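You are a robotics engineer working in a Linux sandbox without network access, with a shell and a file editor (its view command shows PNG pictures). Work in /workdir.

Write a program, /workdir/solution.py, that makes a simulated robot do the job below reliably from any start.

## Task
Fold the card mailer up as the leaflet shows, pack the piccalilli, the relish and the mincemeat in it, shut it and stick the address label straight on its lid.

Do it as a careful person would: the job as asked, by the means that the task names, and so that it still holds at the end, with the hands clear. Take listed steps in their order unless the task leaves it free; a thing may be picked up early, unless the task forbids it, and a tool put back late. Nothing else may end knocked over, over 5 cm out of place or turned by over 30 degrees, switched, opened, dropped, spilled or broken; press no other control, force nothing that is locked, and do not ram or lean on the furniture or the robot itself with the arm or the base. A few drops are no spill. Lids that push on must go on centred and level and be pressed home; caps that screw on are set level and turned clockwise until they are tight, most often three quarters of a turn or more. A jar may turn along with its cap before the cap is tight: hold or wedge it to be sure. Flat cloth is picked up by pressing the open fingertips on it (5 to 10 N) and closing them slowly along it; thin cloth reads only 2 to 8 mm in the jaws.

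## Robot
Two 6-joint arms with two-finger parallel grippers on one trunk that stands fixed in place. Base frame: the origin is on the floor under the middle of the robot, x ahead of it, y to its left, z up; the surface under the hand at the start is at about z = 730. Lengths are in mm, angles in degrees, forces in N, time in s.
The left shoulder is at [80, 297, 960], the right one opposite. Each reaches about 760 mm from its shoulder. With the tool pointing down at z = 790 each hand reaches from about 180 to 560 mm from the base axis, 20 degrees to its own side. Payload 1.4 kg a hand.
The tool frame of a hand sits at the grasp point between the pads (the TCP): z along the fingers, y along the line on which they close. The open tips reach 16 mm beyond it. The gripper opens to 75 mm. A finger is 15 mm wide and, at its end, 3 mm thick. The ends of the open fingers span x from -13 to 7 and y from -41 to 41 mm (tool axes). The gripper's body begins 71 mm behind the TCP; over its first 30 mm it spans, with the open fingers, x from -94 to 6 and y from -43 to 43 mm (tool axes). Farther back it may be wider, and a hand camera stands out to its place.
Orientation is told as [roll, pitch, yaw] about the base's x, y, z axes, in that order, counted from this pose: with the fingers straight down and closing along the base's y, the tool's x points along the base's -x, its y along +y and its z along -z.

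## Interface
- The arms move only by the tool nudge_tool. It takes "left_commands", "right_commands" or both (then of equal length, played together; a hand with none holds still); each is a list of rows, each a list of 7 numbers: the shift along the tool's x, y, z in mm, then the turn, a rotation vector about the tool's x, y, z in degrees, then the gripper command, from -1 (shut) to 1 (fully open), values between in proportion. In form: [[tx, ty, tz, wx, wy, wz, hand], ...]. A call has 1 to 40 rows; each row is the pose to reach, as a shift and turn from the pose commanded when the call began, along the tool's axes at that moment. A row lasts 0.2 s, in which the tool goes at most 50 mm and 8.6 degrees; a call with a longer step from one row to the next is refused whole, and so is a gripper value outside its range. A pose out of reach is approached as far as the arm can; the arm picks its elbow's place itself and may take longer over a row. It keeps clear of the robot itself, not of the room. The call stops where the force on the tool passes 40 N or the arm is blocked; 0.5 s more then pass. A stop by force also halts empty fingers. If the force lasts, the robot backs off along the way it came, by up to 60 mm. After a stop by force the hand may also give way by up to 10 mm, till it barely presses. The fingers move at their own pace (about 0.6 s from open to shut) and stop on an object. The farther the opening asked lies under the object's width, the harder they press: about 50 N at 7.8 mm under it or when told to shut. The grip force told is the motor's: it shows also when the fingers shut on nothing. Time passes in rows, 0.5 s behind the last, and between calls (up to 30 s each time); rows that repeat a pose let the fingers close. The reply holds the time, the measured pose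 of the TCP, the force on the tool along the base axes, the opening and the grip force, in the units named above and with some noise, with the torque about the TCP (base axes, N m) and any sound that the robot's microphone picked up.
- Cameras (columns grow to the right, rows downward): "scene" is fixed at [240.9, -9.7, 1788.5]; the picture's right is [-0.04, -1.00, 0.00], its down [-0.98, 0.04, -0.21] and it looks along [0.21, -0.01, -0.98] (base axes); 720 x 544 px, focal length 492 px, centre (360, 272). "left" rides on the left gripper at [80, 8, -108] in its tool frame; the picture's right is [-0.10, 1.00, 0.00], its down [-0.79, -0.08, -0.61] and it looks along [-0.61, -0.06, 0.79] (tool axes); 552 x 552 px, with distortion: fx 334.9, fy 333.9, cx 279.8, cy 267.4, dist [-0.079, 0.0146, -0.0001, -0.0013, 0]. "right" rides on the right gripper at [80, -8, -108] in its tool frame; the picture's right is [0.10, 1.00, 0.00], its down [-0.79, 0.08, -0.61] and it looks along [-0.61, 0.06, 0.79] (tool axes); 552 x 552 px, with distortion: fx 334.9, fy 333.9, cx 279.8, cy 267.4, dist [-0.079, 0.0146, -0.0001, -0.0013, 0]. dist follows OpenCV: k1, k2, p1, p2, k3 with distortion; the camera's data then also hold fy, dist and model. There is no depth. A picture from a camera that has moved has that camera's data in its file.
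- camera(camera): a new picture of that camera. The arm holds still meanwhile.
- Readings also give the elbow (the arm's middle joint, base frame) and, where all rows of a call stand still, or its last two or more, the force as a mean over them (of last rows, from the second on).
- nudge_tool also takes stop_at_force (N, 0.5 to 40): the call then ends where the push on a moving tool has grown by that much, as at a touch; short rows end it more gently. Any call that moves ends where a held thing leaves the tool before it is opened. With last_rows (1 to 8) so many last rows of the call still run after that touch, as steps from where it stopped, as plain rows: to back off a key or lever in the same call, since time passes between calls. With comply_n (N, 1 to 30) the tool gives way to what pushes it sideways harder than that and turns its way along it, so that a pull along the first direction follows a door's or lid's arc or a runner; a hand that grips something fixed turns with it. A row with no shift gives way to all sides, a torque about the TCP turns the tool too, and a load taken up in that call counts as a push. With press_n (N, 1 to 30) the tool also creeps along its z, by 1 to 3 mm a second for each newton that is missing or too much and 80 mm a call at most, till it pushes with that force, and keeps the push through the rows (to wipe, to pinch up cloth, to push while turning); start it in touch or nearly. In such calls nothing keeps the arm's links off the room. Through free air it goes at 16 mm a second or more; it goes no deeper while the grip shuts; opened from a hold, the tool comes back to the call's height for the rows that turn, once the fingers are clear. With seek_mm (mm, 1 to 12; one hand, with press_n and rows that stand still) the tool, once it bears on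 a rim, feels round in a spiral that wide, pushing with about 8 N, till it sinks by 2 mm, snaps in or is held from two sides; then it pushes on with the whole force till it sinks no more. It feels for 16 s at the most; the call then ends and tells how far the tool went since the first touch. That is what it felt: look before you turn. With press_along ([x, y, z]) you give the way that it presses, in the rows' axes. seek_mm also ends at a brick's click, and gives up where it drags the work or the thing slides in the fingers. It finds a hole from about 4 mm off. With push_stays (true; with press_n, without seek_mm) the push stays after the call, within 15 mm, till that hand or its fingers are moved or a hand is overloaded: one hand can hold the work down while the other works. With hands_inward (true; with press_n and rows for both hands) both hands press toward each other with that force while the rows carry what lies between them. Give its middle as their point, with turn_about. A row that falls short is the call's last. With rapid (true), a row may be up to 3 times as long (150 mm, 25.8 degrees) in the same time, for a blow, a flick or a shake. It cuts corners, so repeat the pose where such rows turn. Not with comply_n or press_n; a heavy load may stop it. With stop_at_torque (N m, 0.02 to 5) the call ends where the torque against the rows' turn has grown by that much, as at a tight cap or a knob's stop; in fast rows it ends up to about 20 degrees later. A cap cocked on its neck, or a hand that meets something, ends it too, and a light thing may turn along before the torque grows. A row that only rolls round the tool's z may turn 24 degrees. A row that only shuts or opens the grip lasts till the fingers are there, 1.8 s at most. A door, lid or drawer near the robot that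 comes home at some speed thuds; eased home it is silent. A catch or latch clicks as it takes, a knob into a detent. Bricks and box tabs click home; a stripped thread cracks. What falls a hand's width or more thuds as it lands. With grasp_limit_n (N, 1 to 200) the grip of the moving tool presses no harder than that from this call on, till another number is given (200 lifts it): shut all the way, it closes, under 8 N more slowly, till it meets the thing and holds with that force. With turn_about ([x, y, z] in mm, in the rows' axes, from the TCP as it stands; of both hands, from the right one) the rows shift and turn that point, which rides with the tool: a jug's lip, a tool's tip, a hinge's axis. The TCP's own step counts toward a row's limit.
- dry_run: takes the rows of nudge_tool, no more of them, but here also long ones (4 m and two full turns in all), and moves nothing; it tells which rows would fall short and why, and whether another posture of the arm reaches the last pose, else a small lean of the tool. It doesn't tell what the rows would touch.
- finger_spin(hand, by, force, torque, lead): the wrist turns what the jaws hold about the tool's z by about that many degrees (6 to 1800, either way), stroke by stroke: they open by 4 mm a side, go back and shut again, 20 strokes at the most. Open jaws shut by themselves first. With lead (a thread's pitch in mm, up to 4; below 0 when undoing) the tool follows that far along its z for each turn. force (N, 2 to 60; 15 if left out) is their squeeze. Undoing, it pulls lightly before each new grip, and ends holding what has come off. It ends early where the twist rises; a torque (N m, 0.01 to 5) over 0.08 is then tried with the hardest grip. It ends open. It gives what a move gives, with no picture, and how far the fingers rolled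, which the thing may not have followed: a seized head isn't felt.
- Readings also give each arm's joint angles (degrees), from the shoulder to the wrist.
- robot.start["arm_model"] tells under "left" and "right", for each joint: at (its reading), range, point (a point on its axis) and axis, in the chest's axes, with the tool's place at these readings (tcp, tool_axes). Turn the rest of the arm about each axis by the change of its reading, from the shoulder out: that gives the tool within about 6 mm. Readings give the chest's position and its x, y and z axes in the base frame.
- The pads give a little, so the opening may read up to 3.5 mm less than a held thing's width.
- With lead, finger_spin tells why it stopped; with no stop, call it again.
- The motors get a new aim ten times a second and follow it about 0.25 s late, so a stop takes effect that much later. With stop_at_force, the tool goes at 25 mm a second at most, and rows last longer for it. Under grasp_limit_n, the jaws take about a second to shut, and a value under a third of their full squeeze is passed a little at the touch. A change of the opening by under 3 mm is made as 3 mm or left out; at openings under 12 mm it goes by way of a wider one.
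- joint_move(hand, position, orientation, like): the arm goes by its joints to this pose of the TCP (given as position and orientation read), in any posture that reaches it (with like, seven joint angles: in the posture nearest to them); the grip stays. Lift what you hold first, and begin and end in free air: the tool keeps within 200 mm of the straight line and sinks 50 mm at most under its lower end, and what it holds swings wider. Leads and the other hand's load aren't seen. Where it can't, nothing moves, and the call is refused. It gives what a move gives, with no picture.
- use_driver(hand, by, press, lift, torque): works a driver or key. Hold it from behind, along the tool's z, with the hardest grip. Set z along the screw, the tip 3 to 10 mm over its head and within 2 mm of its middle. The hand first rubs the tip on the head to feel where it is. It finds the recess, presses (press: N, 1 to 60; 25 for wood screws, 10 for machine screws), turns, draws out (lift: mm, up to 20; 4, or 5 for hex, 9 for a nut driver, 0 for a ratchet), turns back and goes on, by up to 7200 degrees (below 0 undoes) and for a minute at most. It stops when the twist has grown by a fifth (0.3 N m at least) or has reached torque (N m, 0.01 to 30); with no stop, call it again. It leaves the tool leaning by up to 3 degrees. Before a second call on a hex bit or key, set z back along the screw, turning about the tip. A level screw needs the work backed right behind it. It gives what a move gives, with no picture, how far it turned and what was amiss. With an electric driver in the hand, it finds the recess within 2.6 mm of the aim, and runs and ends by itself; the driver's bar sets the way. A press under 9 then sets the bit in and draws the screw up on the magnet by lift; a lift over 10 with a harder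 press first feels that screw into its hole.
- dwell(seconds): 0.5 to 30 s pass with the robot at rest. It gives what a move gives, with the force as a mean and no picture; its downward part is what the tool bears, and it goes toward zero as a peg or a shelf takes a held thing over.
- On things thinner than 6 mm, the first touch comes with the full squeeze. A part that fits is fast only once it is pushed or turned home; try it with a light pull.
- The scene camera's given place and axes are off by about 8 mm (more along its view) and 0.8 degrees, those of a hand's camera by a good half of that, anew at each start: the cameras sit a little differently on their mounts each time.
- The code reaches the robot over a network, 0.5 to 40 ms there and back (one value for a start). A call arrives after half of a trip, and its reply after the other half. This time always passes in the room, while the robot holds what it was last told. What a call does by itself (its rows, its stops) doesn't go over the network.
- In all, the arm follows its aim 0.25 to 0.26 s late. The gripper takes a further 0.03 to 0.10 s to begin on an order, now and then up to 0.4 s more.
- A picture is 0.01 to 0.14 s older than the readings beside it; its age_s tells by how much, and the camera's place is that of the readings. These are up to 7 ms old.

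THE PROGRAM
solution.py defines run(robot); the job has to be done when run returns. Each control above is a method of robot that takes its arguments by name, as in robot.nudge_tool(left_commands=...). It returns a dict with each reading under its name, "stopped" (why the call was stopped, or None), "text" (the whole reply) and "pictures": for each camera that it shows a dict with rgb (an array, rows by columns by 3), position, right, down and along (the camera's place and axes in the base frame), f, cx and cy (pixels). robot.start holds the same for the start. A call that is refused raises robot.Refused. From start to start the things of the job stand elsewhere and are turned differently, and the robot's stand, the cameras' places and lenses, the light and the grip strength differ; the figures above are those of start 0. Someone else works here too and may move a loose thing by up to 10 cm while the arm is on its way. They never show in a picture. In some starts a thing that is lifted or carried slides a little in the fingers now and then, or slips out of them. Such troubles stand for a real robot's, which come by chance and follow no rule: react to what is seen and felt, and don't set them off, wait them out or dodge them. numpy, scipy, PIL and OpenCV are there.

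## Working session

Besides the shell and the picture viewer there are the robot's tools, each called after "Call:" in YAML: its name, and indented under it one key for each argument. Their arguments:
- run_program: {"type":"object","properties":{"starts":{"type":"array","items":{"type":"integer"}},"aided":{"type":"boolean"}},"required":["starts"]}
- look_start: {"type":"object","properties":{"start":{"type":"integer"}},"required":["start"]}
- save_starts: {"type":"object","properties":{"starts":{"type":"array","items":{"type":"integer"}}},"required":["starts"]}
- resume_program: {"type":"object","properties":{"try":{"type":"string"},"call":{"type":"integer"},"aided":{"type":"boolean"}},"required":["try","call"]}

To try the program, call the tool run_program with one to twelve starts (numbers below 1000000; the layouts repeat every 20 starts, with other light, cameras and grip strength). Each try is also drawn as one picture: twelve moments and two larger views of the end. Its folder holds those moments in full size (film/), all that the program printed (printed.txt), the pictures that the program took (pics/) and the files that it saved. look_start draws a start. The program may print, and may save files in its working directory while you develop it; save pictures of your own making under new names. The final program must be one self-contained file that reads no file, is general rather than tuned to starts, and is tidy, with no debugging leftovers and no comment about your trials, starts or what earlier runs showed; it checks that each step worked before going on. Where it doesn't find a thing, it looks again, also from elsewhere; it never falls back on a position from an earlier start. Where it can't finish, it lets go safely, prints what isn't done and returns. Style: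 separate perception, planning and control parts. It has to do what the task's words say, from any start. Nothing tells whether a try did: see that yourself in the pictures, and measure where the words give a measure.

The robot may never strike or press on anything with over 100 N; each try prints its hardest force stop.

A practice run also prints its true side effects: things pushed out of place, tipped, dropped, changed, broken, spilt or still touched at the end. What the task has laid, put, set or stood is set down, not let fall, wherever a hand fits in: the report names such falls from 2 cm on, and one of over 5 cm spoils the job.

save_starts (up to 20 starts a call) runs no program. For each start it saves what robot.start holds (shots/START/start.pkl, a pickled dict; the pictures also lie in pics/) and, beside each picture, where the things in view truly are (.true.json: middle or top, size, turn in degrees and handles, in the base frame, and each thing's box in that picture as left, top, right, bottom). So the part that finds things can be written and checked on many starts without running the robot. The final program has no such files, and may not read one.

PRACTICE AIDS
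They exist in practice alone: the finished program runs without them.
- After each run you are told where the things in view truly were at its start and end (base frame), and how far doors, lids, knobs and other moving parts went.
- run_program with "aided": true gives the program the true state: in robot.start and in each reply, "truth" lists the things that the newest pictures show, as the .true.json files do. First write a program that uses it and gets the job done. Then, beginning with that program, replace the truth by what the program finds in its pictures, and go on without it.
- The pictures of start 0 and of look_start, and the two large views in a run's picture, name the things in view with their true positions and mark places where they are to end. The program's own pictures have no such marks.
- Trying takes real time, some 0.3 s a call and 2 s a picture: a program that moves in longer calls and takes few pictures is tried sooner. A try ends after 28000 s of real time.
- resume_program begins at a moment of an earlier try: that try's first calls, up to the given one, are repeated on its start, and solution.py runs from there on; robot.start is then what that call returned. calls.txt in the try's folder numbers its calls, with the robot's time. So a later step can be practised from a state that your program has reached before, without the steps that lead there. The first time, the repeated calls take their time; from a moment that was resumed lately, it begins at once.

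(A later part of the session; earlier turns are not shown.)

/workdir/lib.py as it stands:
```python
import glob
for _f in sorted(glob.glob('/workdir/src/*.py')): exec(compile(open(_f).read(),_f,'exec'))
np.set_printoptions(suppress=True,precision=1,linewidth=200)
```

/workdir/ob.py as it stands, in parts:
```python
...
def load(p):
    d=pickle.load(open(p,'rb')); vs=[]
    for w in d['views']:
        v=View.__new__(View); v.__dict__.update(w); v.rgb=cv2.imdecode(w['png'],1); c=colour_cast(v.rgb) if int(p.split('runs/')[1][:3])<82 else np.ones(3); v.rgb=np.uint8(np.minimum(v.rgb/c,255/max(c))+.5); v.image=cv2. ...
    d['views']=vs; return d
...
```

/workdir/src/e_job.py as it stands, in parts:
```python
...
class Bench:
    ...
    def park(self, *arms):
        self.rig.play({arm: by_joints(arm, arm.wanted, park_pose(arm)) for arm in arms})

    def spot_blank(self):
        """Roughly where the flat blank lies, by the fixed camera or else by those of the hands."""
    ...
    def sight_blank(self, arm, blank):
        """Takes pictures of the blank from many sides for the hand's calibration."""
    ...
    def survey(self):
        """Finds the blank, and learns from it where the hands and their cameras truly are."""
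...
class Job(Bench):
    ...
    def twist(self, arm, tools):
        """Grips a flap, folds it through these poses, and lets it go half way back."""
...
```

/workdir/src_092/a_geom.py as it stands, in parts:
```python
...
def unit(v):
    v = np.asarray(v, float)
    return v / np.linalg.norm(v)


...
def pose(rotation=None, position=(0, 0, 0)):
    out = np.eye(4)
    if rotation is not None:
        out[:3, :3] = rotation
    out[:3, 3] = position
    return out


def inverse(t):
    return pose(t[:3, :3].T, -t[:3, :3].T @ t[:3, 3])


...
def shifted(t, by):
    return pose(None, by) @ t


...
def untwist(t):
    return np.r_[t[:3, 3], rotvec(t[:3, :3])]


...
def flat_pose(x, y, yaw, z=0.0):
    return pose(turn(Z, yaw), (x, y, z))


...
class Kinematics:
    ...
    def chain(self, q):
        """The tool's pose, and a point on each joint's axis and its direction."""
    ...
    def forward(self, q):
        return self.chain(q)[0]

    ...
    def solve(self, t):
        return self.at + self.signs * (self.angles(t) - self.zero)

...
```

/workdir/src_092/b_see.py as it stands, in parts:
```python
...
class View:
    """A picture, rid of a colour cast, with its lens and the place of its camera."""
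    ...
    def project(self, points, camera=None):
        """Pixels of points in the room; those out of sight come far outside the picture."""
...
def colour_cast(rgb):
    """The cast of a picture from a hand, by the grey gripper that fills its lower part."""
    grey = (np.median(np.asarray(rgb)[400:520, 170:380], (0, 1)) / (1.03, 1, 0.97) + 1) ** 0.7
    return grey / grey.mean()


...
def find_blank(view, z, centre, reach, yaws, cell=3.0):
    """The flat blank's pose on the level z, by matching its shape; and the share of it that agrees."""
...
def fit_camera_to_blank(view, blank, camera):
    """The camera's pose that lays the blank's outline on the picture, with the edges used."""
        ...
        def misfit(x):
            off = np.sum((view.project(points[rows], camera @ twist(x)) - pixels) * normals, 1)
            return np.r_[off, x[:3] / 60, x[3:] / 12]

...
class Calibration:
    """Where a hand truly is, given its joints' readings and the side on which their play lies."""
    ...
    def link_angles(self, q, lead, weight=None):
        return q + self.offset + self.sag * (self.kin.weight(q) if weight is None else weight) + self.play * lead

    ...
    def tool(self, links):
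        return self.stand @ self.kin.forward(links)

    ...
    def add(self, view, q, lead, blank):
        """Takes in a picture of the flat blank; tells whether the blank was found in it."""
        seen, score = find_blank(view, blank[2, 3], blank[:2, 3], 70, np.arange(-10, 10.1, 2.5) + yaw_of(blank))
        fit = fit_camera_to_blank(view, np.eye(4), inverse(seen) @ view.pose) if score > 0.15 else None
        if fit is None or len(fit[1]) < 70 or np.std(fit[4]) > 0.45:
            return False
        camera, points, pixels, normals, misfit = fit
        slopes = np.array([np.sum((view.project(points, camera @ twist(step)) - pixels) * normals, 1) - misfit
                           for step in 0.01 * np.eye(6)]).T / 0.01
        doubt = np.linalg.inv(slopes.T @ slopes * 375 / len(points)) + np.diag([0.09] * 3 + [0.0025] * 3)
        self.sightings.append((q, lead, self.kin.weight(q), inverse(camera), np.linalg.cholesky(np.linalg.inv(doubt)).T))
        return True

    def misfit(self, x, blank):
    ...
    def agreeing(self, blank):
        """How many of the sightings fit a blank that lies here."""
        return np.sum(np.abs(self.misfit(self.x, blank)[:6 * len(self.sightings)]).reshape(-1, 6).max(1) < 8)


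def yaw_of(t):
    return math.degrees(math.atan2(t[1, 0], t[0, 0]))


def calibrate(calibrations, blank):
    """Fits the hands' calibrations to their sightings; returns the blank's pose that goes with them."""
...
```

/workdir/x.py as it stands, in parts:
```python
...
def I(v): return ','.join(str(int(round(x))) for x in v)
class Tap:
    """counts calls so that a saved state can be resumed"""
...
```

View /workdir/v/m.png

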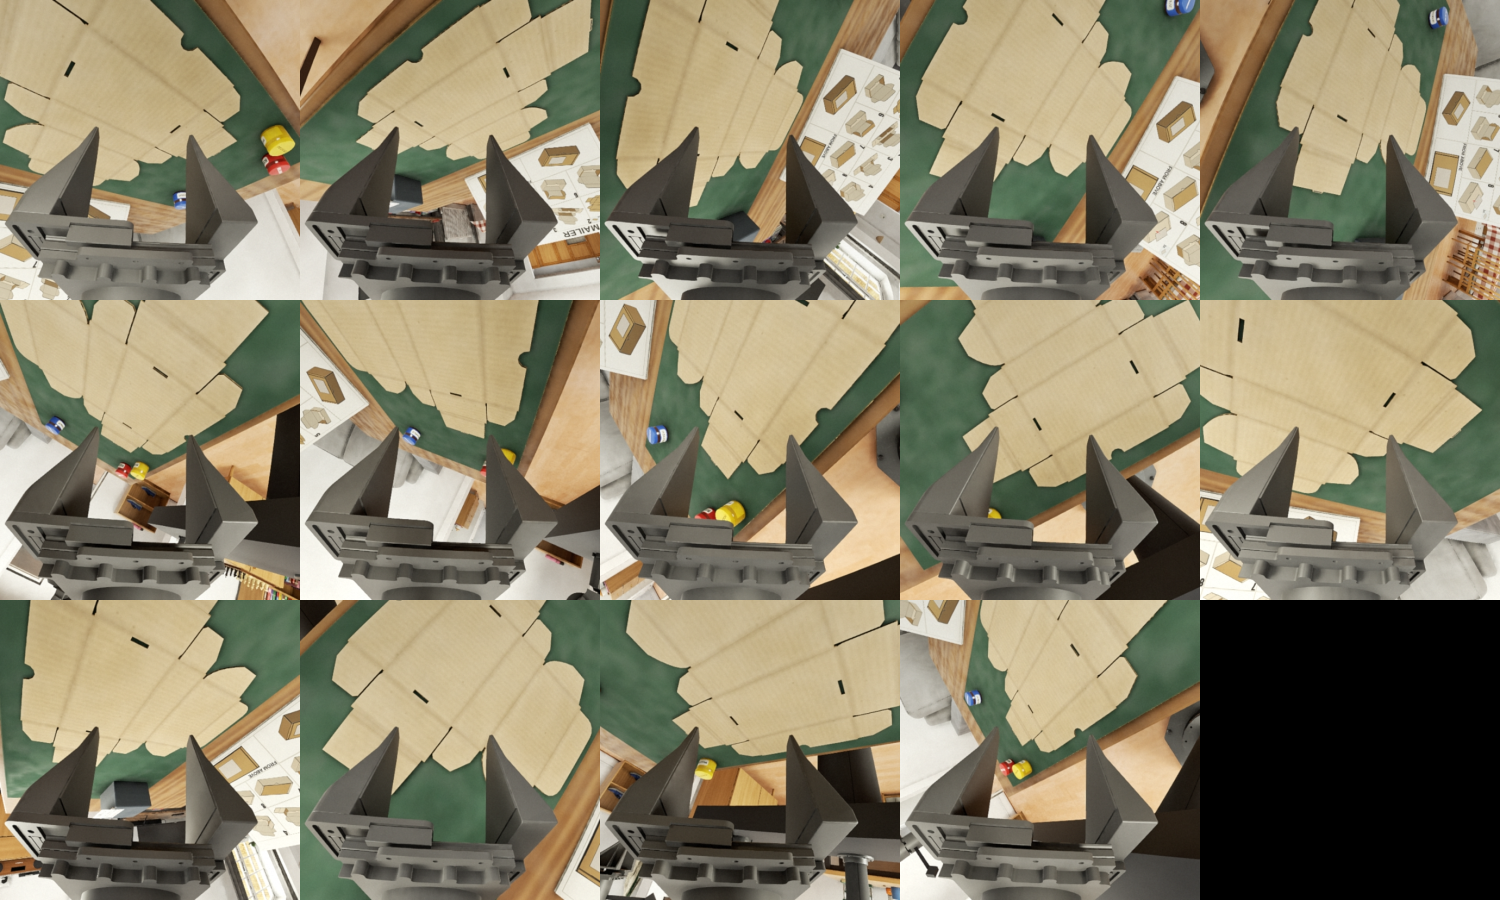

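```bash
cd /workdir && cat > t.py <<'E'
from x import *
d='runs/094_start315/pics/'
def V(f,cast=None):
    j=json.load(open(f[:-4]+'.json')); j['rgb']=cv2.imread(f)[...,::-1]; return View(j,colour_cast(j['rgb']) if cast is None else cast)
blank,_=find_blank(V(d+'002_scene.png',(1,1,1)),CARD_Z,(370,-50),280,np.arange(-30,30.1,2))
print(blank[:3,3],yaw_of(blank))
for hand in ('left','right'):
  fs=[f for f in sorted(glob.glob(d+f'*_{hand}.png')) if 3<int(f.split('/')[-1][:3])<84]
  for f in fs:
    view=V(f)
    seen, score = find_blank(view, blank[2, 3], blank[:2, 3], 70, np.arange(-10, 10.1, 2.5) + yaw_of(blank))
    fit = fit_camera_to_blank(view, np.eye(4), inverse(seen) @ view.pose)
    print(f[-13:],round(float(score),2),I(seen[:2,3]-blank[:2,3]),round(yaw_of(seen)-yaw_of(blank),1),fit and (len(fit[1]),round(np.std(fit[4]),2),untwist(inverse(view.pose)@blank@fit[0]).round(1)))
E
OMP_NUM_THREADS=1 python t.py; grep -h "agreeing" runs/09[0-9]*/log.txt runs/08[5-9]*/log.txt | sed 's/np.int64//g' | sort | uniq -c
```

```text
[376.   7. 742.] -2.0
/005_left.png 0.39 24,0 2.5 (184, np.float64(0.12), array([-22.4,  -5.1,  -2.9,   2.3,   0.5,   3. ]))
/007_left.png 0.34 27,9 2.5 (80, np.float64(0.1), array([  4.7, -33.3,   2.6,  -1.1,   2.1,   2.9]))
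/010_left.png 0.31 42,-12 0.0 (127, np.float64(0.11), array([-16.6, -23.7,   8.5,   2.5,   1.9,   2. ]))
/013_left.png 0.28 12,-15 0.0 (82, np.float64(0.11), array([ 1.1, 12.9, 25.2,  1.8, -3. , -1.1]))
/015_left.png 0.35 15,-6 2.5 (133, np.float64(0.09), array([ 3.2, 22.7, 12.9,  2.6, -3.3,  0.8]))
/018_left.png 0.36 9,3 2.5 (124, np.float64(0.12), array([-0.5, 25.1,  0.7,  3.2, -1.4,  2.4]))
/021_left.png 0.48 12,-9 7.5 (147, np.float64(0.15), array([-15.2,  -3. , -11.1,  -0.9,   0.6,   4.3]))
/023_left.png 0.43 21,0 2.5 (157, np.float64(0.16), array([ 14.2, -20.2, -12.6,  -2.2,  -0.9,   3.3]))
/026_left.png 0.38 27,3 2.5 (169, np.float64(0.16), array([ 13.9, -19.2,  -6.3,  -1.6,  -0.1,   3.3]))
/028_left.png 0.27 27,15 0.0 (60, np.float64(0.08), array([  1.7, -28.3,   0.4,   0.2,   2.4,   2.1]))
/032_left.png 0.35 15,0 -2.5 (194, np.float64(0.12), array([-2.7, 11.9, 24.1,  1.1, -3. , -1.3]))
/034_left.png 0.31 15,-42 5.0 (144, np.float64(0.14), array([ 0.6, 15.4, 17. ,  1. , -3.4, -0.1]))
/037_left.png 0.48 12,-6 2.5 (166, np.float64(0.11), array([ 2. , 21.8,  3.9,  2.7, -2.4,  2.3]))
/041_left.png 0.43 30,-6 2.5 (136, np.float64(0.19), array([  9.8, -28.4,  -3.5,  -2.1,   1.4,   2.9]))
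046_right.png 0.15 36,-12 5.0 (165, np.float64(0.26), array([ 35. , -38.3, -22.8,  -6.4,  -2.3,   1.9]))
049_right.png 0.34 27,-30 7.5 (208, np.float64(0.14), array([ -6.7, -16.8, -35.3,  -0.8,   0.1,   7.3]))
051_right.png 0.09 24,0 2.5 (155, np.float64(0.12), array([-11.2,   7.6, -42.9,   0.1,   1.4,   6.6]))
054_right.png 0.19 18,-3 2.5 (157, np.float64(0.18), array([-26.1, -13.4, -29.2,  -2.4,   3.4,   4.2]))
056_right.png 0.05 24,9 -7.5 (126, np.float64(0.21), array([-24.9,  -9.7, -39.1,  -2.4,   3.9,   1.9]))
060_right.png 0.19 27,-48 2.5 (184, np.float64(0.11), array([51. , 16. , -9.2, -0.3, -6. , -2.6]))
062_right.png 0.2 42,-51 10.0 (134, np.float64(0.13), array([ 52.8,   2.2, -20.9,  -4.7,  -5.8,   0.9]))
065_right.png 0.28 42,-24 7.5 (142, np.float64(0.12), array([ 54.9,  19. , -17.3,  -2.5,  -7.1,   3.5]))
067_right.png 0.41 30,-12 2.5 (175, np.float64(0.12), array([46.2, 24. ,  5.8, -1. , -7.8,  2.2]))
070_right.png 0.37 18,-15 5.0 (148, np.float64(0.18), array([ 20.4, -32.1,  -6.5,  -5.6,  -1.5,   3.5]))
072_right.png 0.36 18,-27 5.0 (174, np.float64(0.12), array([-14.1,  -6. , -19. ,   1.2,  -0.3,   7.1]))
075_right.png 0.37 12,3 2.5 (161, np.float64(0.22), array([-32.6, -20.6,  -5.5,  -3.8,   3.4,   1.9]))
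079_right.png 0.41 -3,3 0.0 (128, np.float64(0.11), array([39.7,  9.3,  7.4,  2. , -5.8, -1.7]))
081_right.png 0.17 36,-72 10.0 (176, np.float64(0.13), array([ 41.2,  33.4, -17.4,  -0.8,  -7.4,   0.2]))
      1  NOTE agreeing [(10), (14)]
      3  NOTE agreeing [(11), (14)]
      1  NOTE agreeing [(12), (12)]
      2  NOTE agreeing [(13), (13)]
      1  NOTE agreeing [(13), (14)]
      1  NOTE agreeing [(13), (6)]
      2  NOTE agreeing [(14), (12)]
      3  NOTE agreeing [(14), (13)]
     10  NOTE agreeing [(14), (14)]
      1  NOTE agreeing [(5), (14)]
      1  NOTE agreeing [(8), (13)]
```

```bash
cd /workdir && grep "agreeing" runs/09[0-9]*/log.txt runs/08[5-9]*/log.txt | sed 's/np.int64//g' | grep -E "\((5|6|8|10|11)\)"; cat > solution.py <<'E'
import sys; sys.path.insert(0,'/workdir')
from x import *
def run(robot):
    job=Job(Tap(robot)); got=[]
    add=Calibration.add
    def spy(s,view,q,lead,blank):
        got.append((s is job.left.cal,view,q,lead)); return add(s,view,q,lead,blank)
    Calibration.add=spy
    job.park(job.left,job.right); blank=job.spot_blank()
    for a in (job.left,job.right): job.sight_blank(a,blank)
    job.rig.robot=None; job.rig.reply=None
    pickle.dump((job,blank,got),open('survey.pkl','wb'))
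E
```

```text
runs/094_start313/log.txt: NOTE agreeing [(11), (14)]
runs/094_start314/log.txt: NOTE agreeing [(10), (14)]
runs/094_start315/log.txt: NOTE agreeing [(13), (6)]
runs/088_start74/log.txt: NOTE agreeing [(5), (14)]
runs/088_start74/log.txt: NOTE agreeing [(11), (14)]
runs/088_start78/log.txt: NOTE agreeing [(8), (13)]
runs/088_start79/log.txt: NOTE agreeing [(11), (14)]
```

Call:
run_program:
  starts: [315]
  aided: true

```text
start 315: the program ran to its end; ended at 159 s after 64 calls; force stops 0; side effects: none; picture: runs/099_start315/film.png
truly, at the start (base frame, mm): card mailer middle [401.0, 22.0, 740.0], turned -91.0 degrees; piccalilli middle [306.0, 264.0, 758.0], turned 97.0 degrees; card mailer inside top [405.0, 22.0, 742.0], turned -91.0 degrees; relish middle [340.0, 346.0, 758.0], turned 78.0 degrees; mincemeat middle [582.0, 310.0, 758.0], turned -76.0 degrees; address label middle [513.0, -314.0, 814.0], turned -91.0 degrees; label feeder middle [565.0, -315.0, 776.0], turned -91.0 degrees; card mailer right inner wall middle [399.0, -154.0, 740.0], turned to -0.0 degrees (shut 90.0, open 0.0); card mailer right wall top middle [399.0, -125.0, 740.0], turned to -0.0 degrees (shut 90.0, open 0.0); card mailer right front ear middle [323.0, -86.0, 740.0], turned to -0.0 degrees (shut 90.0, open 0.0); card mailer right outer wall middle [400.0, -95.0, 740.0], turned to 0.0 degrees (shut 90.0, open 0.0); card mailer right back ear middle [476.0, -88.0, 740.0], turned to 0.0 degrees (shut 90.0, open 0.0); card mailer left inner wall middle [404.0, 199.0, 740.0], turned to -0.0 degrees (shut 90.0, open 0.0)
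truly, at the end (base frame, mm): card mailer middle [401.0, 22.0, 740.0], turned -91.0 degrees; piccalilli middle [306.0, 264.0, 758.0], turned 97.0 degrees; card mailer inside top [405.0, 22.0, 742.0], turned -91.0 degrees; relish middle [340.0, 346.0, 758.0], turned 78.0 degrees; mincemeat middle [582.0, 310.0, 758.0], turned -76.0 degrees; address label middle [513.0, -314.0, 814.0], turned -91.0 degrees; card mailer left inner wall middle [404.0, 199.0, 740.0], turned to -0.0 degrees (shut 90.0, open 0.0); label feeder middle [565.0, -315.0, 776.0], turned -91.0 degrees; card mailer left wall top middle [403.0, 170.0, 740.0], turned to -0.0 degrees (shut 90.0, open 0.0); card mailer left front ear middle [326.0, 133.0, 740.0], turned to -0.0 degrees (shut 90.0, open 0.0); card mailer left outer wall middle [403.0, 140.0, 740.0], turned to 0.0 degrees (shut 90.0, open 0.0)
truly, parts that move: card mailer right inner wall turns from 90 (shut) to 0 (open) degrees: -0 at the start, -0 to -0 on the way, -0 at the end; card mailer right wall top turns from 90 (shut) to 0 (open) degrees: -0 at the start, -0 to -0 on the way, -0 at the end; card mailer right front ear turns from 90 (shut) to 0 (open) degrees: -0 at the start, -0 to -0 on the way, -0 at the end; card mailer right outer wall turns from 90 (shut) to 0 (open) degrees: 0 at the start, 0 to 0 on the way, 0 at the end; card mailer right back ear turns from 90 (shut) to 0 (open) degrees: 0 at the start, 0 to 0 on the way, 0 at the end; card mailer left inner wall turns from 90 (shut) to 0 (open) degrees: -0 at the start, -0 to -0 on the way, -0 at the end; card mailer left wall top turns from 90 (shut) to 0 (open) degrees: -0 at the start, -0 to -0 on the way, -0 at the end; card mailer left front ear turns from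 90 (shut) to 0 (open) degrees: -0 at the start, -0 to -0 on the way, -0 at the end
```

```bash
cd /workdir && cat > t.py <<'E'
from x import *
np.set_printoptions(linewidth=200,suppress=True,precision=2)
job,blank,got=pickle.load(open('runs/099_start315/survey.pkl','rb'))
cs=[job.left.cal,job.right.cal]
print([len(c.sightings) for c in cs])
b=blank
for k in range(3):
    t=time.time(); b=calibrate(cs,b); print(b[:3,3],yaw_of(b),[c.agreeing(b) for c in cs],time.time()-t)
    for c in cs: print(c.x); print(np.abs(c.misfit(c.x,b)[:6*len(c.sightings)]).reshape(-1,6).max(1))
E
OMP_NUM_THREADS=1 python t.py
```

```text
[14, 9]
[401.28  33.5  742.  ] 0.5255992843847719 [np.int64(13), np.int64(6)] 2.280782461166382
[-0.79 -2.3   4.11 -0.06  0.11 -0.04 -1.12 -0.45 -0.17  2.38  1.93 -0.35  0.06  0.09  0.07  0.72  0.48  0.52 -0.2  -0.1  -0.05  0.02  0.04 -0.01  4.76 -0.49 -1.08  0.09 -1.01 -0.28]
[ 3.87  1.17  4.25  0.91  1.45  2.56  1.58  4.09  1.7   2.38  1.48  2.65  1.43 10.05]
[ 8.33 -5.45 -4.88 -0.43 -0.14 -0.36  1.78 -1.43  2.9  -8.87 -0.42  3.    0.07  0.12  0.07  0.73  0.59  0.52  0.   -0.09  0.03  0.07 -0.05 -0.02 -7.25 -2.25 10.49 -0.38 -0.31 -0.25]
[10.78  4.85  3.38  7.75  2.84 26.85  7.39  5.86 10.72]
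[402.33  37.   742.  ] 1.0698332414614893 [np.int64(13), np.int64(6)] 1.9769532680511475
[-0.79 -2.3   4.11 -0.06  0.11 -0.04 -1.57 -0.45 -0.17  2.38  1.93 -0.35  0.06  0.09  0.07  0.72  0.48  0.52 -0.2  -0.1  -0.05  0.02  0.04 -0.01  3.76  0.28 -1.14  0.1  -1.01 -0.19]
[ 3.87  1.17  4.25  0.91  1.45  2.56  1.57  4.09  1.7   2.38  1.48  2.65  1.43 10.05]
[ 8.32 -5.45 -4.88 -0.43 -0.14 -0.36  2.11 -1.45  2.96 -8.9  -0.41  3.01  0.06  0.12  0.07  0.72  0.59  0.52  0.   -0.09  0.03  0.07 -0.05 -0.02 -4.03 -0.91 10.62 -0.38 -0.31 -0.03]
[10.88  4.78  3.43  7.87  2.96 26.62  7.48  5.79 10.77]
[402.33  37.61 742.  ] 1.1802227963863277 [np.int64(13), np.int64(6)] 1.9774589538574219
[-0.79 -2.3   4.11 -0.06  0.11 -0.04 -1.65 -0.45 -0.17  2.38  1.93 -0.35  0.06  0.09  0.07  0.72  0.48  0.52 -0.2  -0.1  -0.05  0.02  0.04 -0.01  3.43  0.4  -1.15  0.1  -1.01 -0.15]
[ 3.87  1.17  4.25  0.91  1.45  2.56  1.57  4.09  1.7   2.38  1.48  2.65  1.43 10.05]
[ 8.32 -5.45 -4.88 -0.43 -0.14 -0.36  2.18 -1.45  2.97 -8.91 -0.41  3.01  0.06  0.12  0.07  0.72  0.59  0.52  0.   -0.09  0.03  0.07 -0.05 -0.02 -3.58 -0.76 10.63 -0.38 -0.31  0.01]
[10.9   4.76  3.44  7.89  2.99 26.58  7.49  5.78 10.78]
```

```bash
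cd /workdir && sed -i 's/inverse(seen) @ view.pose) if score > 0.15 else None/inverse(seen) @ view.pose)/; s/seen, score = find_blank(view, blank\[2, 3\]/seen, _ = find_blank(view, blank[2, 3]/' src/b_see.py && cat > t.py <<'E'
from x import *
np.set_printoptions(linewidth=200,suppress=True,precision=2)
job,blank,got=pickle.load(open('runs/099_start315/survey.pkl','rb'))
cs=[job.left.cal,job.right.cal]
for c in cs: c.sightings=[]
for left,view,q,lead in got: print(cs[not left].add(view,q,lead,blank),q.round(0),lead.round(1))
b=blank
b=calibrate(cs,b); print(b[:3,3],yaw_of(b),[c.agreeing(b) for c in cs])
for c in cs:
    print(c.x); m=c.misfit(c.x,b); n=len(c.sightings); print(m[6*n:6*n+4])
    for (q, lead, weight, seen, scale),r in zip(c.sightings,m[:6*n].reshape(-1,6)):
        print(untwist(seen @ inverse(b) @ c.tool(c.link_angles(q, lead, weight)) @ c.mount),r.round(0))
pickle.dump((cs,b),open('v/cs315.pkl','wb'))
E
OMP_NUM_THREADS=1 python t.py; grep -n "class Kinematics" -A95 src/a_geom.py
```

```text
True [38. 38. 81. 54. 91.  3.] [-0.6  1.  -1.  -0.9  1.   0.3]
True [16. 39. 83. 55. 58. 68.] [-0.9  1.   1.   0.7 -1.   1. ]
True [ 6. 63. 51. 78. 46.  3.] [-0.7  1.  -1.   1.  -1.  -1. ]
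True [  34.   58.   49.   78.   74. -105.] [ 0.9 -1.   0.9 -0.7  1.  -1. ]
True [ 58.  49.  69.  62. 107. -84.] [ 0.8 -1.   0.9 -0.9  1.   1. ]
True [ 69.  73.  38.  81. 131. -60.] [ 0.9  1.  -1.   1.   1.   1. ]
True [ 63.  51.  69.  73. 127.  37.] [-0.9 -1.   0.9 -0.6 -1.   1. ]
True [ 48.  22. 105.  37. 112. 101.] [-0.3 -1.   1.  -1.  -0.9  1. ]
True [ 47. -13. 154.  -1.  99. 100.] [-0.9 -0.5  1.  -1.  -1.  -1. ]
True [  7.  19. 127.  17.  47.  56.] [-0.6  1.  -1.   1.  -1.  -1. ]
True [  20.   20.  104.   45.   66. -108.] [ 0.9  1.  -1.   1.   1.  -1. ]
True [ 44.   1. 143.   1.  90. -97.] [ 1.  -1.   1.  -1.   1.   0.9]
True [ 69.  30. 108.  33. 127. -70.] [ 0.9  1.  -1.   1.   1.   1. ]
True [36. 66. 32. 81. 88. 85.] [-0.8  1.  -1.   1.  -1.   1. ]
True [41. 40. 80. 52. 85.  5.] [-0.5  1.  -1.  -1.  -0.9  0.9]
True [ 55.  27.  94.  52. 111.  91.] [ 0.9 -1.   1.   1.   1.   1. ]
False [ 47.  16. 129.  -0. 104. 105.] [-0.7 -1.   1.  -1.  -1.   1. ]
True [ 21.  24. 106.  33.  69.  80.] [ 0.3  1.  -1.   1.  -1.  -0.9]
False [  7.  14. 147.  -9.  49.  78.] [-0.9 -1.   1.  -1.  -1.  -1. ]
True [ 28.  14. 122.  25.  70. -82.] [ 0.4 -1.  -1.   1.   0.9 -1. ]
True [ 53.  17. 116.  16.  99. -31.] [ 0.8  1.  -0.9 -1.   1.   1. ]
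True [ 69.  38.  97.  32. 129. -52.] [ 0.7  1.  -1.   1.   1.  -0.8]
True [ 64.  63.  41.  81. 122. -81.] [-0.5  1.  -1.   1.  -1.  -1. ]
True [43. 70. 25. 83. 91. 19.] [-0.8  1.  -1.   0.8 -1.   1. ]
True [ 50.  54.  50.  77. 112. 113.] [ 0.8 -1.   0.7 -0.5  1.   1. ]
True [ 9. 59. 68. 68. 50. 56.] [ 0.1  1.   0.9 -0.8 -1.  -1. ]
True [  35.   55.   49.   77.   71. -110.] [ 0.8 -1.  -1.   1.   1.  -1. ]
True [ 55.  -8. 150.  -0. 105. -78.] [ 1. -1.  1. -1.  1.  1.]
[402.03  35.46 742.  ] 0.8007116367174939 [np.int64(13), np.int64(9)]
[-0.78 -2.31  4.12 -0.06  0.11 -0.04 -1.32 -0.34 -0.13  2.32  1.93 -0.34  0.07  0.09  0.07  0.7   0.55  0.52 -0.19 -0.1  -0.06  0.01  0.04 -0.01  4.78  0.06 -0.35  0.05 -1.06 -0.21]
[-1.05  0.74  0.44  1.35]
[-1.02 -0.26  0.32 -0.05  0.07  0.22] [-2. -0.  1. -0.  0.  4.]
[-0.63  0.57 -0.16  0.08  0.03  0.  ] [-1.  1. -1.  1.  0.  0.]
[ 0.63  1.06 -0.3   0.13  0.05 -0.25] [ 2.  2. -1.  1.  0. -4.]
[ 1.63 -0.29  0.01 -0.11 -0.28 -0.06] [ 0.  0. -1. -1. -1. -1.]
[ 0.34  0.25  0.1   0.07  0.06 -0.03] [ 1. -0.  0.  0.  1. -1.]
[ 0.68  0.13  0.26 -0.07 -0.24  0.05] [-0.  1.  2. -1. -3.  1.]
[-0.81  0.91  0.35  0.17  0.13  0.1 ] [0. 0. 0. 2. 1. 2.]
[-1.14  0.4   1.05 -0.08  0.3  -0.08] [-0.  2.  4. -0.  4. -1.]
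[ 0.53 -0.05 -0.2   0.03  0.02 -0.03] [ 2. -0. -0.  0.  0. -0.]
[ 0.44  0.71  0.1  -0.04 -0.04 -0.03] [ 1.  2.  0. -1. -0. -1.]
[-0.48  0.31  0.03 -0.06 -0.03  0.06] [-1.  1.  0. -1. -1.  1.]
[-0.63  0.3  -0.04  0.16 -0.   -0.07] [-2. -0. -0.  3.  0. -1.]
[-0.35  0.59  0.44  0.04  0.14  0.05] [0. 1. 1. 1. 1. 1.]
[-3.2  -2.4  -3.22  0.01 -0.23  0.54] [ -9.  -8. -10.  -2.  -5.   9.]
[ 8.6  -5.48 -4.98 -0.42 -0.25 -0.31  1.86 -2.02  1.65 -7.55 -0.4   2.82  0.07  0.14  0.08  0.81  0.2   0.52 -0.01 -0.06  0.01  0.04 -0.04 -0.06 -8.1  -1.93  2.96 -0.55 -0.1  -0.13]
[ 0.97  0.53 -0.14 -0.58]
[-1.65  1.62  3.04  0.12 -0.01  0.22] [-6.  3.  9.  1. -1.  4.]
[0.57 0.7  2.39 0.13 0.02 0.02] [3. 1. 7. 2. 0. 0.]
[ 1.42  2.1   0.72  0.13 -0.23  0.09] [ 1.  4.  2.  1. -2.  1.]
[ 0.51 -0.03 -0.08 -0.02  0.07 -0.05] [ 2. -0. -0. -1.  1. -1.]
[-0.79 -0.35 -0.94  0.    0.06  0.03] [-1. -1. -1. -0.  1.  0.]
[-0.71 -1.99  0.06 -0.13 -0.01 -0.04] [-3. -4.  1. -1. -0. -1.]
[-0.46  0.82  0.23  0.03 -0.    0.15] [-1.  2.  0.  0. -1.  3.]
[  6.21  -6.92 -10.18  -0.2   -0.15  -0.09] [ 16. -18. -32.  -2.  -2.  -2.]
[ 0.32 -2.17 -1.29  0.01  0.05 -0.04] [ 1. -6. -4. -0.  1. -1.]
[-1.41 -0.61 -1.69 -0.08 -0.06  0.08] [-5. -1. -5. -1. -1.  1.]
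[ 1.52  4.57  3.94  0.03  0.01 -0.14] [ 3. 12. 12.  0.  1. -2.]
[ 1.49 -1.11 -2.73 -0.03 -0.17 -0.2 ] [ 1. -0. -6.  0. -0. -3.]
120:class Kinematics:
121-    """Forward and inverse kinematics of one arm, from the robot's arm model."""
122-
123-    JOINTS = [0, 1, 3, 4, 5, 6]
124-    RADII = vec(32, 32, 32, 32, 46, 40, 40, 40, 40)
125-
126-    def __init__(self, model, chest):
127-        self.at = np.array(model["at"])[self.JOINTS]
128-        self.range = np.array(model["range"])[self.JOINTS]
129-        self.points = apply(chest, np.array(model["point"])[self.JOINTS])
130-        self.axes = np.array([unit(a) for a in np.array(model["axis"])[self.JOINTS] @ chest[:3, :3].T])
131-        self.screws = screws(self.points, self.axes)
132-        axes = Rotation.from_matrix(np.array(model["tool_axes"]).T).as_matrix()
133-        self.tool = chest @ pose(axes, model["tcp"])
134-        self.base, shoulder, elbow, wrist = self.points[:4]
135-        centre = self.points[5] + self.axes[5] * ((self.points[4] - self.points[5]) @ self.axes[5])
136-        self.centre = apply(inverse(self.tool), centre)
137-        self.shoulder = vec(np.linalg.norm((shoulder - self.base)[:2]), shoulder[2])
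138-        self.links = [np.linalg.norm(b - a) for a, b in ((shoulder, elbow), (elbow, wrist), (wrist, centre))]
139-        self.zero = self.angles(self.tool)
140-        self.signs = np.sign([(self.angles(self.forward(self.at + step)) - self.zero) @ step for step in np.eye(6)])
141-
142-    def chain(self, q):
143-        """The tool's pose, and a point on each joint's axis and its direction."""
144-        angles = np.radians(q - self.at)[..., None, None]
145-        turns = np.eye(4) + np.sin(angles) * self.screws + (1 - np.cos(angles)) * (self.screws @ self.screws)
146-        for i in range(1, 6):
147-            turns[..., i, :, :] = turns[..., i - 1, :, :] @ turns[..., i, :, :]
148-        points, axes = (np.einsum("...kij,kj->...ki", turns[..., :3, :3], v) for v in (self.points, self.axes))
149-        return turns[..., 5, :, :] @ self.tool, points + turns[..., :3, 3], axes
150-
151-    def forward(self, q):
152-        return self.chain(q)[0]
153-
154-    def angles(self, t):
155-        """The arm's angles for tool poses, elbow up; beyond its reach the elbow's comes out below zero."""
156-        upper, fore, hand = self.links
157-        r = t[..., :3, :3]
158-        dx, dy, dz = (r @ self.centre + t[..., :3, 3] - (self.base[0], self.base[1], self.shoulder[1])).T
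159-        swing = np.arctan2(dy, dx)
160-        c, s = np.cos(swing), np.sin(swing)
161-        side = c * r[..., 1, :].T - s * r[..., 0, :].T
162-        pitch = np.arctan2(c * r[..., 0, 2] + s * r[..., 1, 2], -r[..., 2, 2])
163-        far = np.hypot(dx, dy) - self.shoulder[0] - hand * np.sin(pitch)
164-        high = dz + hand * np.cos(pitch)
165-        bend = (far * far + high * high - upper * upper - fore * fore) / (2 * upper * fore)
166-        elbow = np.arccos(np.clip(bend, -1, 1)) + np.minimum(1 - bend, 0)
167-        raised = np.arctan2(high, far) + np.arctan2(fore * np.sin(elbow), upper + fore * np.cos(elbow))
168-        return np.degrees([swing, raised, elbow, pitch - raised + elbow, np.arcsin(np.clip(side[2], -1, 1)),
169-                           np.arctan2(side[0], side[1])]).T
170-
171-    def solve(self, t):
172-        return self.at + self.signs * (self.angles(t) - self.zero)
173-
174-    def slack(self, q):
175-        """Degrees to the nearest joint limit; a nearly straight or tightly folded elbow counts as one."""
176-        elbow = q[..., 2]
177-        return np.minimum(np.minimum(q - self.range[:, 0], self.range[:, 1] - q).min(-1),
178-                          np.minimum(np.maximum(elbow - 22, elbow / 3), 160 - elbow))
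179-
180-    def forearm(self, t):
181-        """The middles of balls (see RADII) that stand for the wrist, its motor and the forearm, for each tool pose."""
182-        swing, raised, elbow, wrist = np.radians(self.angles(t)).T[:4, :, None]
183-        slope, pitch = raised - elbow, wrist + raised - elbow
184-        ahead = np.cos(swing) * X + np.sin(swing) * Y
185-        centre = t[:, :3, :3] @ self.centre + t[:, :3, 3]
186-        up, out = Z * np.cos(pitch) - ahead * np.sin(pitch), Z * np.sin(pitch) + ahead * np.cos(pitch)
187-        joint, along = centre + self.links[2] * up, ahead * np.cos(slope) + Z * np.sin(slope)
188-        return np.stack([centre, centre + 36 * out, centre + 70 * out, centre + 37 * up - 10 * out]
189-                        + [joint - back * along for back in (-8, 50, 100, 160, 220)], 1)
190-
191-    def weight(self, q):
192-        """The torque of the arm's own weight on each joint (N m), roughly."""
193-        tool, points, axes = self.chain(q)
194-        masses = ((0.8, apply(tool, (-44, 0, -90)), 6), (0.4, points[4], 4),
195-                  (1.0, points[2:4].mean(0), 3), (1.4, points[1:3].mean(0), 2))
196-        torque = np.zeros(6)
197-        for mass, place, count in masses:
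198-            arms = place - points[:count]
199-            torque[:count] += 0.00981 * mass * (axes[:count, 1] * arms[:, 0] - axes[:count, 0] * arms[:, 1])
200-        return torque
201-
202-
203-# ----------------------------------------------------------------------
204-# The mailer: its origin is the middle of its floor's upper face, x points to the lid, y to the left
205-# ----------------------------------------------------------------------
206-
207-THICK = 3.0
208-SIDES = {"left": 1, "right": -1}
209-
210-
211-def other_side(side):
212-    return "left" if side == "right" else "right"
213-
214-
215-def mirrored(half):
```

```bash
cd /workdir && cat > t.py <<'E'
from x import *
np.set_printoptions(linewidth=200,suppress=True,precision=2)
cs,b=pickle.load(open('v/cs315.pkl','rb'))
Q0=vec(40,40,80,50,90,0)
def model(c,x,q,lead,weight,kind):
    c.set(x[:30]); e=x[30:]
    L=c.link_angles(q,lead,weight)
    if kind=='gain': return c.tool(L+e*(q-Q0)/30)
    if kind=='quad': return c.tool(L+e*((q-Q0)/30)**2)
    if kind=='sign': return c.tool(L+e*np.sign(weight))
    if kind=='len':
        t,p,a=c.kin.chain(L); d=3*(e[0]*unit(p[2]-p[1])+e[1]*unit(p[3]-p[2])+e[2]*unit(p[4]-p[3])+e[3]*a[1])
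        return c.stand@shifted(t,d)
    if kind=='pre':
        r=c.kin.forward(q)@twist(e*(3,3,3,1,1,1)); return c.tool(c.link_angles(c.kin.solve(r),lead,weight))
    if kind=='base':
        r=twist(e*(3,3,3,.3,.3,.3))@c.kin.forward(q); return c.tool(c.link_angles(c.kin.solve(r),lead,weight))
    return c.tool(L)
for c in cs[::-1]:
  x0=c.x.copy()
  for kind in ('none','gain','quad','sign','len','pre','base'):
    def f(x):
        parts=[s@untwist(seen@inverse(b)@model(c,x,q,l,w,kind)@c.mount) for q,l,w,seen,s in c.sightings]
        view,pixels=c.ends
        parts.append((view.project(np.array(c.FINGER_ENDS), c.mount) - pixels).ravel() / 0.25)
        return np.concatenate(parts+[(x[:30]-c.PRIOR)/c.SPREAD,x[30:]/1.5])
    r=least_squares(f,np.r_[x0,np.zeros(6)],max_nfev=20)
    n=len(c.sightings)
    print(kind,round(2*r.cost),np.abs(r.fun[:6*n]).reshape(-1,6).max(1).round(0),r.x[30:],r.x[:3],r.x[6:12])
E
OMP_NUM_THREADS=1 python t.py
```

```text
none 1888 [11.  9.  5.  3.  4.  7.  6. 21.  8.  5. 11.  8.] [0. 0. 0. 0. 0. 0.] [ 8.39 -5.43 -5.01] [ 1.83 -2.08  3.14 -9.07 -0.33  2.83]
gain 1680 [10.  7.  6.  3.  4.  7.  7. 17.  8.  6. 11.  4.] [ 0.26  0.32 -0.55 -1.15 -0.03 -0.06] [ 8.32 -5.39 -5.07] [ 1.8  -3.03  3.66 -7.55 -0.24  2.82]
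quad 1396 [12.  8.  6.  3.  3.  5.  7. 13.  8.  7.  8.  5.] [ 0.36  0.78 -0.23 -0.3  -0.01  0.02] [ 7.68 -5.21 -5.43] [ 1.66 -3.65  3.17 -8.56 -0.36  3.02]
sign 1740 [11.  9.  4.  2.  4.  5.  5. 21.  7.  4. 11. 10.] [-0.   -0.42  1.31  0.42 -0.14 -0.18] [ 8.37 -5.5  -5.14] [ 1.87 -0.74  2.33 -9.78 -0.34  2.96]
len 1286 [10.  5.  6.  3.  6.  6.  5. 14.  5.  3.  9.  7.] [ 3.08 -2.74  8.97  2.3   0.    0.  ] [ 8.47 -5.72 -5.35] [ 1.25 -5.19  5.27 -6.76 -0.33  2.31]
pre 1754 [12.  9.  7.  2.  3.  3.  6. 19.  7.  6. 12.  8.] [-0.23 -0.07 -0.68  0.07  0.43  0.01] [ 8.42 -6.44 -5.09] [ 1.73 -2.48  2.74 -8.67 -0.35  2.73]
base 1843 [11.  8.  4.  2.  4.  6.  5. 23.  7.  4. 11.  7.] [ 0.2   0.13  0.42 -0.24  0.2   0.08] [ 8.54 -5.42 -5.13] [ 1.74 -2.49  2.09 -8.16 -0.31  2.74]
none 481 [3. 2. 4. 1. 1. 3. 2. 5. 1. 4. 2. 3. 2. 9.] [0. 0. 0. 0. 0. 0.] [-0.76 -2.29  4.29] [-1.36 -0.46 -0.35  2.53  1.93 -0.4 ]
gain 438 [3. 1. 4. 1. 1. 2. 3. 5. 1. 4. 2. 2. 1. 8.] [-0.06 -0.27 -0.29 -0.33 -0.    0.  ] [-0.75 -2.11  3.89] [-1.37 -0.75  0.09  2.39  1.92 -0.43]
quad 394 [1. 2. 2. 2. 2. 3. 2. 6. 2. 2. 2. 3. 3. 7.] [ 0.27 -0.05  0.03 -0.08  0.12 -0.01] [-0.67 -2.34  4.36] [-1.53 -0.06 -0.69  2.69  1.72 -0.38]
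sign 453 [2. 2. 4. 1. 1. 2. 2. 5. 1. 3. 2. 4. 2. 8.] [-0.   -0.02 -0.11  0.1   0.11  0.01] [-0.85 -2.32  4.31] [-1.37 -0.04 -0.19  2.4   1.92 -0.46]
len 413 [2. 1. 3. 2. 1. 3. 3. 5. 1. 3. 2. 2. 1. 8.] [-0.47 -0.71 -0.82 -0.07  0.    0.  ] [-0.72 -1.94  3.56] [-1.39  0.17 -0.7   2.38  1.94 -0.41]
pre 432 [2. 1. 4. 2. 1. 2. 3. 5. 1. 3. 2. 2. 1. 8.] [0.05 0.14 0.68 0.03 0.26 0.06] [-0.67 -2.64  3.82] [-1.34 -0.25 -0.44  2.39  1.93 -0.17]
base 479 [3. 2. 4. 1. 1. 2. 2. 5. 1. 4. 2. 3. 2. 9.] [ 0.16 -0.08 -1.13 -0.38 -0.77  0.14] [-0.76 -2.27  4.28] [-1.4  -0.48 -0.31  2.49  1.92 -0.4 ]
```

```bash
cd /workdir && cat > t.py <<'E'
from x import *
np.set_printoptions(linewidth=200,suppress=True,precision=2)
cs,b=pickle.load(open('v/cs315.pkl','rb'))
b=flat_pose(401,22,-1,742)
for c in cs[::-1]:
  for q,l,w,seen,s in c.sightings:
    cam=b@inverse(seen); given=c.kin.forward(q)@c.given_mount
    tool=cam@inverse(c.mount); read=c.kin.forward(q)
    print(q.round(0),(c.kin.solve(tool)-q).round(1),w.round(1)[1:],'d',I(tool[:3,3]-read[:3,3]),'tw',untwist(inverse(read)@tool).round(1), I(read[:3,3]))
  print()
E
OMP_NUM_THREADS=1 python t.py; cat runs/099_start315/log.txt
```

```text
[41. 40. 80. 52. 85.  5.] [ 1.9 -5.3  8.6 -9.3  0.7  4.4] [9.3 4.4 0.4 0.1 0. ] d -9,12,2 tw [-0.1 15.5 -0.2 -0.4 -5.9  2. ] 368,-10,848
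[ 55.  27.  94.  52. 111.  91.] [ 2.8 -3.4  4.9 -6.1  0.6  5.7] [ 7.8  4.3  0.3 -0.2 -0. ] d -10,17,5 tw [ 15.8   8.4 -10.2  -5.3   0.2   4.8] 309,22,873
[ 21.  24. 106.  33.  69.  80.] [ 1.3 -5.6  7.4 -8.4  0.8  3.8] [7.4 4.3 0.6 0.2 0. ] d -6,5,10 tw [10.7  1.1 -7.1 -5.6 -1.2  0.4] 403,-57,884
[ 28.  14. 122.  25.  70. -82.] [ 1.6 -5.3  5.9 -7.   0.8  4.3] [ 6.   4.2  0.6  0.2 -0. ] d -7,6,11 tw [-11.6   0.8  -8.    5.5  -0.7   0.8] 384,-109,852
[ 53.  17. 116.  16.  99. -31.] [ 2.7 -3.7  4.6 -6.2  1.6  4.8] [ 6.8  4.5  0.9 -0.1 -0. ] d -14,12,10 tw [-14.1  11.2 -10.3   2.7  -4.9   3.5] 341,-4,867
[ 69.  38.  97.  32. 129. -52.] [ 2.8 -2.   3.2 -4.4  0.7  6.4] [ 8.7  4.1  0.5 -0.4 -0. ] d -19,10,1 tw [-14.6   8.  -13.6   3.1  -2.8   6.4] 330,39,856
[ 64.  63.  41.  81. 122. -81.] [ 1.9 -4.2  8.7 -9.  -0.1  5. ] [10.9  4.2  0.  -0.3  0. ] d -13,12,-4 tw [-17.3  -2.6  -5.6   4.7  -1.    5.8] 386,79,890
[43. 70. 25. 83. 91. 19.] [  0.3  -4.4   9.8 -10.8  -0.1   3.1] [11.4  4.4  0.2 -0.  -0. ] d 10,16,-7 tw [-15.4  11.    7.6  -2.   -5.    2.8] 405,37,842
[ 50.  54.  50.  77. 112. 113.] [ 1.5 -5.   9.5 -9.4  0.   4.5] [10.4  4.3  0.1 -0.2 -0. ] d -3,15,1 tw [13.3  4.4 -5.8 -4.7  2.2  5. ] 397,68,866
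[ 9. 59. 68. 68. 50. 56.] [  0.1  -5.3  10.  -11.3   0.2   3.1] [10.1  3.7 -0.2  0.4  0. ] d -1,1,-5 tw [-2.1 -1.1  5.  -4.1 -2.8 -1.2] 446,-106,834
[  35.   55.   49.   77.   71. -110.] [  0.7  -4.9   9.5 -10.4   0.2   3.7] [10.5  4.3  0.1  0.2 -0. ] d 3,8,-1 tw [-1.3 -8.3  2.   5.   1.8  1.2] 461,-3,864
[ 55.  -8. 150.  -0. 105. -78.] [ 4.7 -4.5  2.8 -2.9  3.   6.3] [ 3.3  4.3  1.  -0.1 -0. ] d -16,10,14 tw [-16.   -4.  -15.8   5.3  -1.4   4.1] 307,-95,880

[38. 38. 81. 54. 91.  3.] [ 0.1  1.9 -2.7  3.1  2.4 -1. ] [ 9.1  4.4  0.3 -0.  -0. ] d 3,7,-1 tw [ 1.8  7.2  1.3 -2.5  2.2  1.2] 385,44,856
[16. 39. 83. 55. 58. 68.] [ 0.8  1.8 -2.9  2.9  2.5 -0.4] [9.  4.2 0.2 0.3 0. ] d -1,0,-6 tw [-2.1  1.7  5.3 -2.8 -1.5  0.1] 431,67,894
[ 6. 63. 51. 78. 46.  3.] [ 1.1  3.1 -5.9  4.3  2.3 -0.1] [10.7  4.  -0.1  0.4  0. ] d 0,-3,-3 tw [-0.9 -0.3  3.8 -2.6  1.6 -0.1] 463,139,854
[  34.   58.   49.   78.   74. -105.] [ 0.1  2.8 -4.5  3.7  2.7 -0.5] [10.6  4.2  0.   0.2  0. ] d 3,7,-3 tw [ 7.5 -3.   1.3  2.6  2.1  0.1] 459,27,842
[ 58.  49.  69.  62. 107. -84.] [-0.3  2.  -2.2  2.6  2.7 -1.3] [ 9.9  4.3  0.2 -0.2 -0. ] d 7,7,-1 tw [ 9.1 -1.4  4.2  2.1  2.9  1.7] 382,-45,856
[ 69.  73.  38.  81. 131. -60.] [-0.5  2.7 -3.9  2.9  3.1 -1.3] [11.2  4.1 -0.1 -0.4 -0. ] d 9,3,2 tw [ 7.7  4.3  4.9 -0.   3.4  2.1] 359,-84,838
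[ 63.  51.  69.  73. 127.  37.] [-0.1  1.5 -1.3  1.4  2.8 -1.5] [ 9.7  3.9 -0.1 -0.4 -0. ] d 7,5,1 tw [-3.4  6.9  4.6 -3.  -0.6  2.3] 309,-4,847
[ 48.  22. 105.  37. 112. 101.] [ 0.1  1.5 -1.1  1.5  2.3 -1.6] [ 7.2  4.4  0.5 -0.2  0. ] d 2,6,-6 tw [-4.6  4.1  6.7 -1.3 -2.6  2.4] 362,0,874
[ 47. -13. 154.  -1.  99. 100.] [-0.7  2.6 -0.8  0.3  1.6 -2.1] [ 2.7  4.4  1.  -0.1  0. ] d 6,6,-11 tw [-8.2  6.1  8.9 -1.8 -2.3  1.9] 267,53,877
[  7.  19. 127.  17.  47.  56.] [ 1.1  1.6 -2.   2.3  2.3 -0.1] [6.  3.6 0.5 0.4 0. ] d 1,-2,-7 tw [-2.7  2.5  6.6 -2.8 -0.6 -0.3] 357,121,869
[  20.   20.  104.   45.   66. -108.] [ 0.4  1.8 -2.1  2.4  2.5 -0.5] [ 6.9  4.4  0.4  0.2 -0. ] d 2,4,-4 tw [ 5.5 -2.8  2.1  2.7  1.7  0. ] 431,134,886
[ 44.   1. 143.   1.  90. -97.] [-0.7  2.1 -1.3  1.6  1.8 -1.8] [ 4.3  4.2  1.   0.  -0. ] d 6,7,-7 tw [ 8.5 -5.9  5.1  2.7  1.8  1.3] 349,81,868
[ 69.  30. 108.  33. 127. -70.] [-0.9  1.2 -0.7  1.1  2.5 -2.2] [ 7.6  3.8  0.4 -0.4 -0. ] d 9,6,2 tw [10.1  1.1  5.   0.8  3.1  2.5] 320,0,863
[36. 66. 32. 81. 88. 85.] [-0.1  3.4 -5.7  4.5  2.6 -0.7] [11.2  4.4  0.2  0.   0. ] d 1,10,-6 tw [-8.   6.   6.  -2.5 -2.3  0.6] 444,-45,856

 NOTE blank [np.float32(0.8467791)]
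```

```bash
cd /workdir && cat > t.py <<'E'
from x import *
np.set_printoptions(linewidth=200,suppress=True,precision=2)
cs,b=pickle.load(open('v/cs315.pkl','rb'))
Q0=vec(40,40,80,50,90,0)
def model(c,x,q,lead,weight,kind):
    c.set(x[:30]); e=x[30:]
    L=c.link_angles(q,lead,weight)
    if kind=='tcp':
        t=c.tool(L); r=c.tool(L+3*e); return pose(r[:3,:3],t[:3,3])
    if kind=='world':
        t=c.tool(L); return pose(twist(np.r_[0,0,0,3*e[:3]])[:3,:3]@t[:3,:3],t[:3,3])
    if kind=='both':
        t=c.tool(L); r=c.tool(L+3*e[:6]); return pose(twist(np.r_[0,0,0,3*e[6:9]])[:3,:3]@r[:3,:3],t[:3,3])
    if kind=='affine':
        t=c.tool(L); return shifted(t,e.reshape(3,3)@(t[:3,3]-(380,0,860))*.03)
    return c.tool(L)
for c in cs[::-1]:
  x0=c.x.copy()
  for kind,k in (('tcp',6),('world',3),('both',9),('affine',9)):
    def f(x):
        parts=[s@untwist(seen@inverse(b)@model(c,x,q,l,w,kind)@c.mount) for q,l,w,seen,s in c.sightings]
        view,pixels=c.ends
        parts.append((view.project(np.array(c.FINGER_ENDS), c.mount) - pixels).ravel() / 0.25)
        return np.concatenate(parts+[(x[:30]-c.PRIOR)/c.SPREAD,x[30:]/1.5])
    r=least_squares(f,np.r_[x0,np.zeros(k)],max_nfev=20)
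    n=len(c.sightings)
    print(kind,round(2*r.cost),np.abs(r.fun[:6*n]).reshape(-1,6).max(1).round(0),r.x[30:],r.x[:3],r.x[6:12])
E
OMP_NUM_THREADS=1 python t.py
```

```text
tcp 1758 [12.  8.  7.  2.  4.  5.  7. 19.  7.  6.  9.  7.] [0.09 0.21 0.21 0.21 0.05 0.24] [ 8.28 -5.68 -4.63] [ 1.73 -3.82  3.41 -9.65 -0.5   2.21]
world 1828 [12.  9.  7.  3.  4.  6.  5. 20.  6.  5. 10.  8.] [-0.42  0.37  0.08] [ 8.63 -5.48 -4.95] [ 1.73 -1.75  2.99 -9.57 -0.45  2.77]
both 1749 [11.  7.  7.  3.  4.  5.  7. 20.  6.  7. 10.  7.] [ 0.06  0.25  0.25  0.25  0.09  0.29  0.03 -0.26  0.06] [ 8.29 -5.65 -4.64] [ 1.71 -4.25  3.54 -9.68 -0.71  2.14]
affine 935 [11.  2.  2.  5.  5.  5.  5. 13.  3.  4.  5.  4.] [ 1.26 -1.49 -0.47 -2.4  -0.67  0.6  -0.93 -0.52  1.94] [ 8.32 -5.71 -3.57] [  1.72  -2.69   6.96 -11.06  -0.36   2.56]
tcp 404 [2. 1. 4. 1. 2. 2. 4. 5. 1. 3. 2. 2. 2. 8.] [ 0.06 -0.1  -0.1  -0.1  -0.15  0.17] [-0.59 -2.06  3.96] [-1.36  0.62 -0.5   2.81  2.17 -0.58]
world 446 [3. 2. 4. 1. 1. 2. 3. 5. 1. 3. 2. 2. 2. 7.] [-0.06 -0.3  -0.11] [-0.81 -2.23  4.16] [-1.46 -0.59 -0.3   2.79  1.82 -0.32]
both 395 [2. 2. 4. 1. 1. 2. 4. 5. 1. 3. 2. 2. 2. 8.] [ 0.04 -0.15 -0.15 -0.15 -0.14  0.18  0.19  0.13 -0.04] [-0.58 -1.98  3.87] [-1.39  1.04 -0.62  2.78  2.09 -0.57]
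affine 339 [2. 3. 3. 1. 2. 4. 2. 5. 1. 1. 3. 2. 2. 7.] [-0.22 -0.03 -0.26  0.44 -0.73  0.56 -0.33  0.16 -0.39] [-0.79 -2.02  3.31] [-1.39 -0.2  -0.1   2.23  1.92 -0.39]
```

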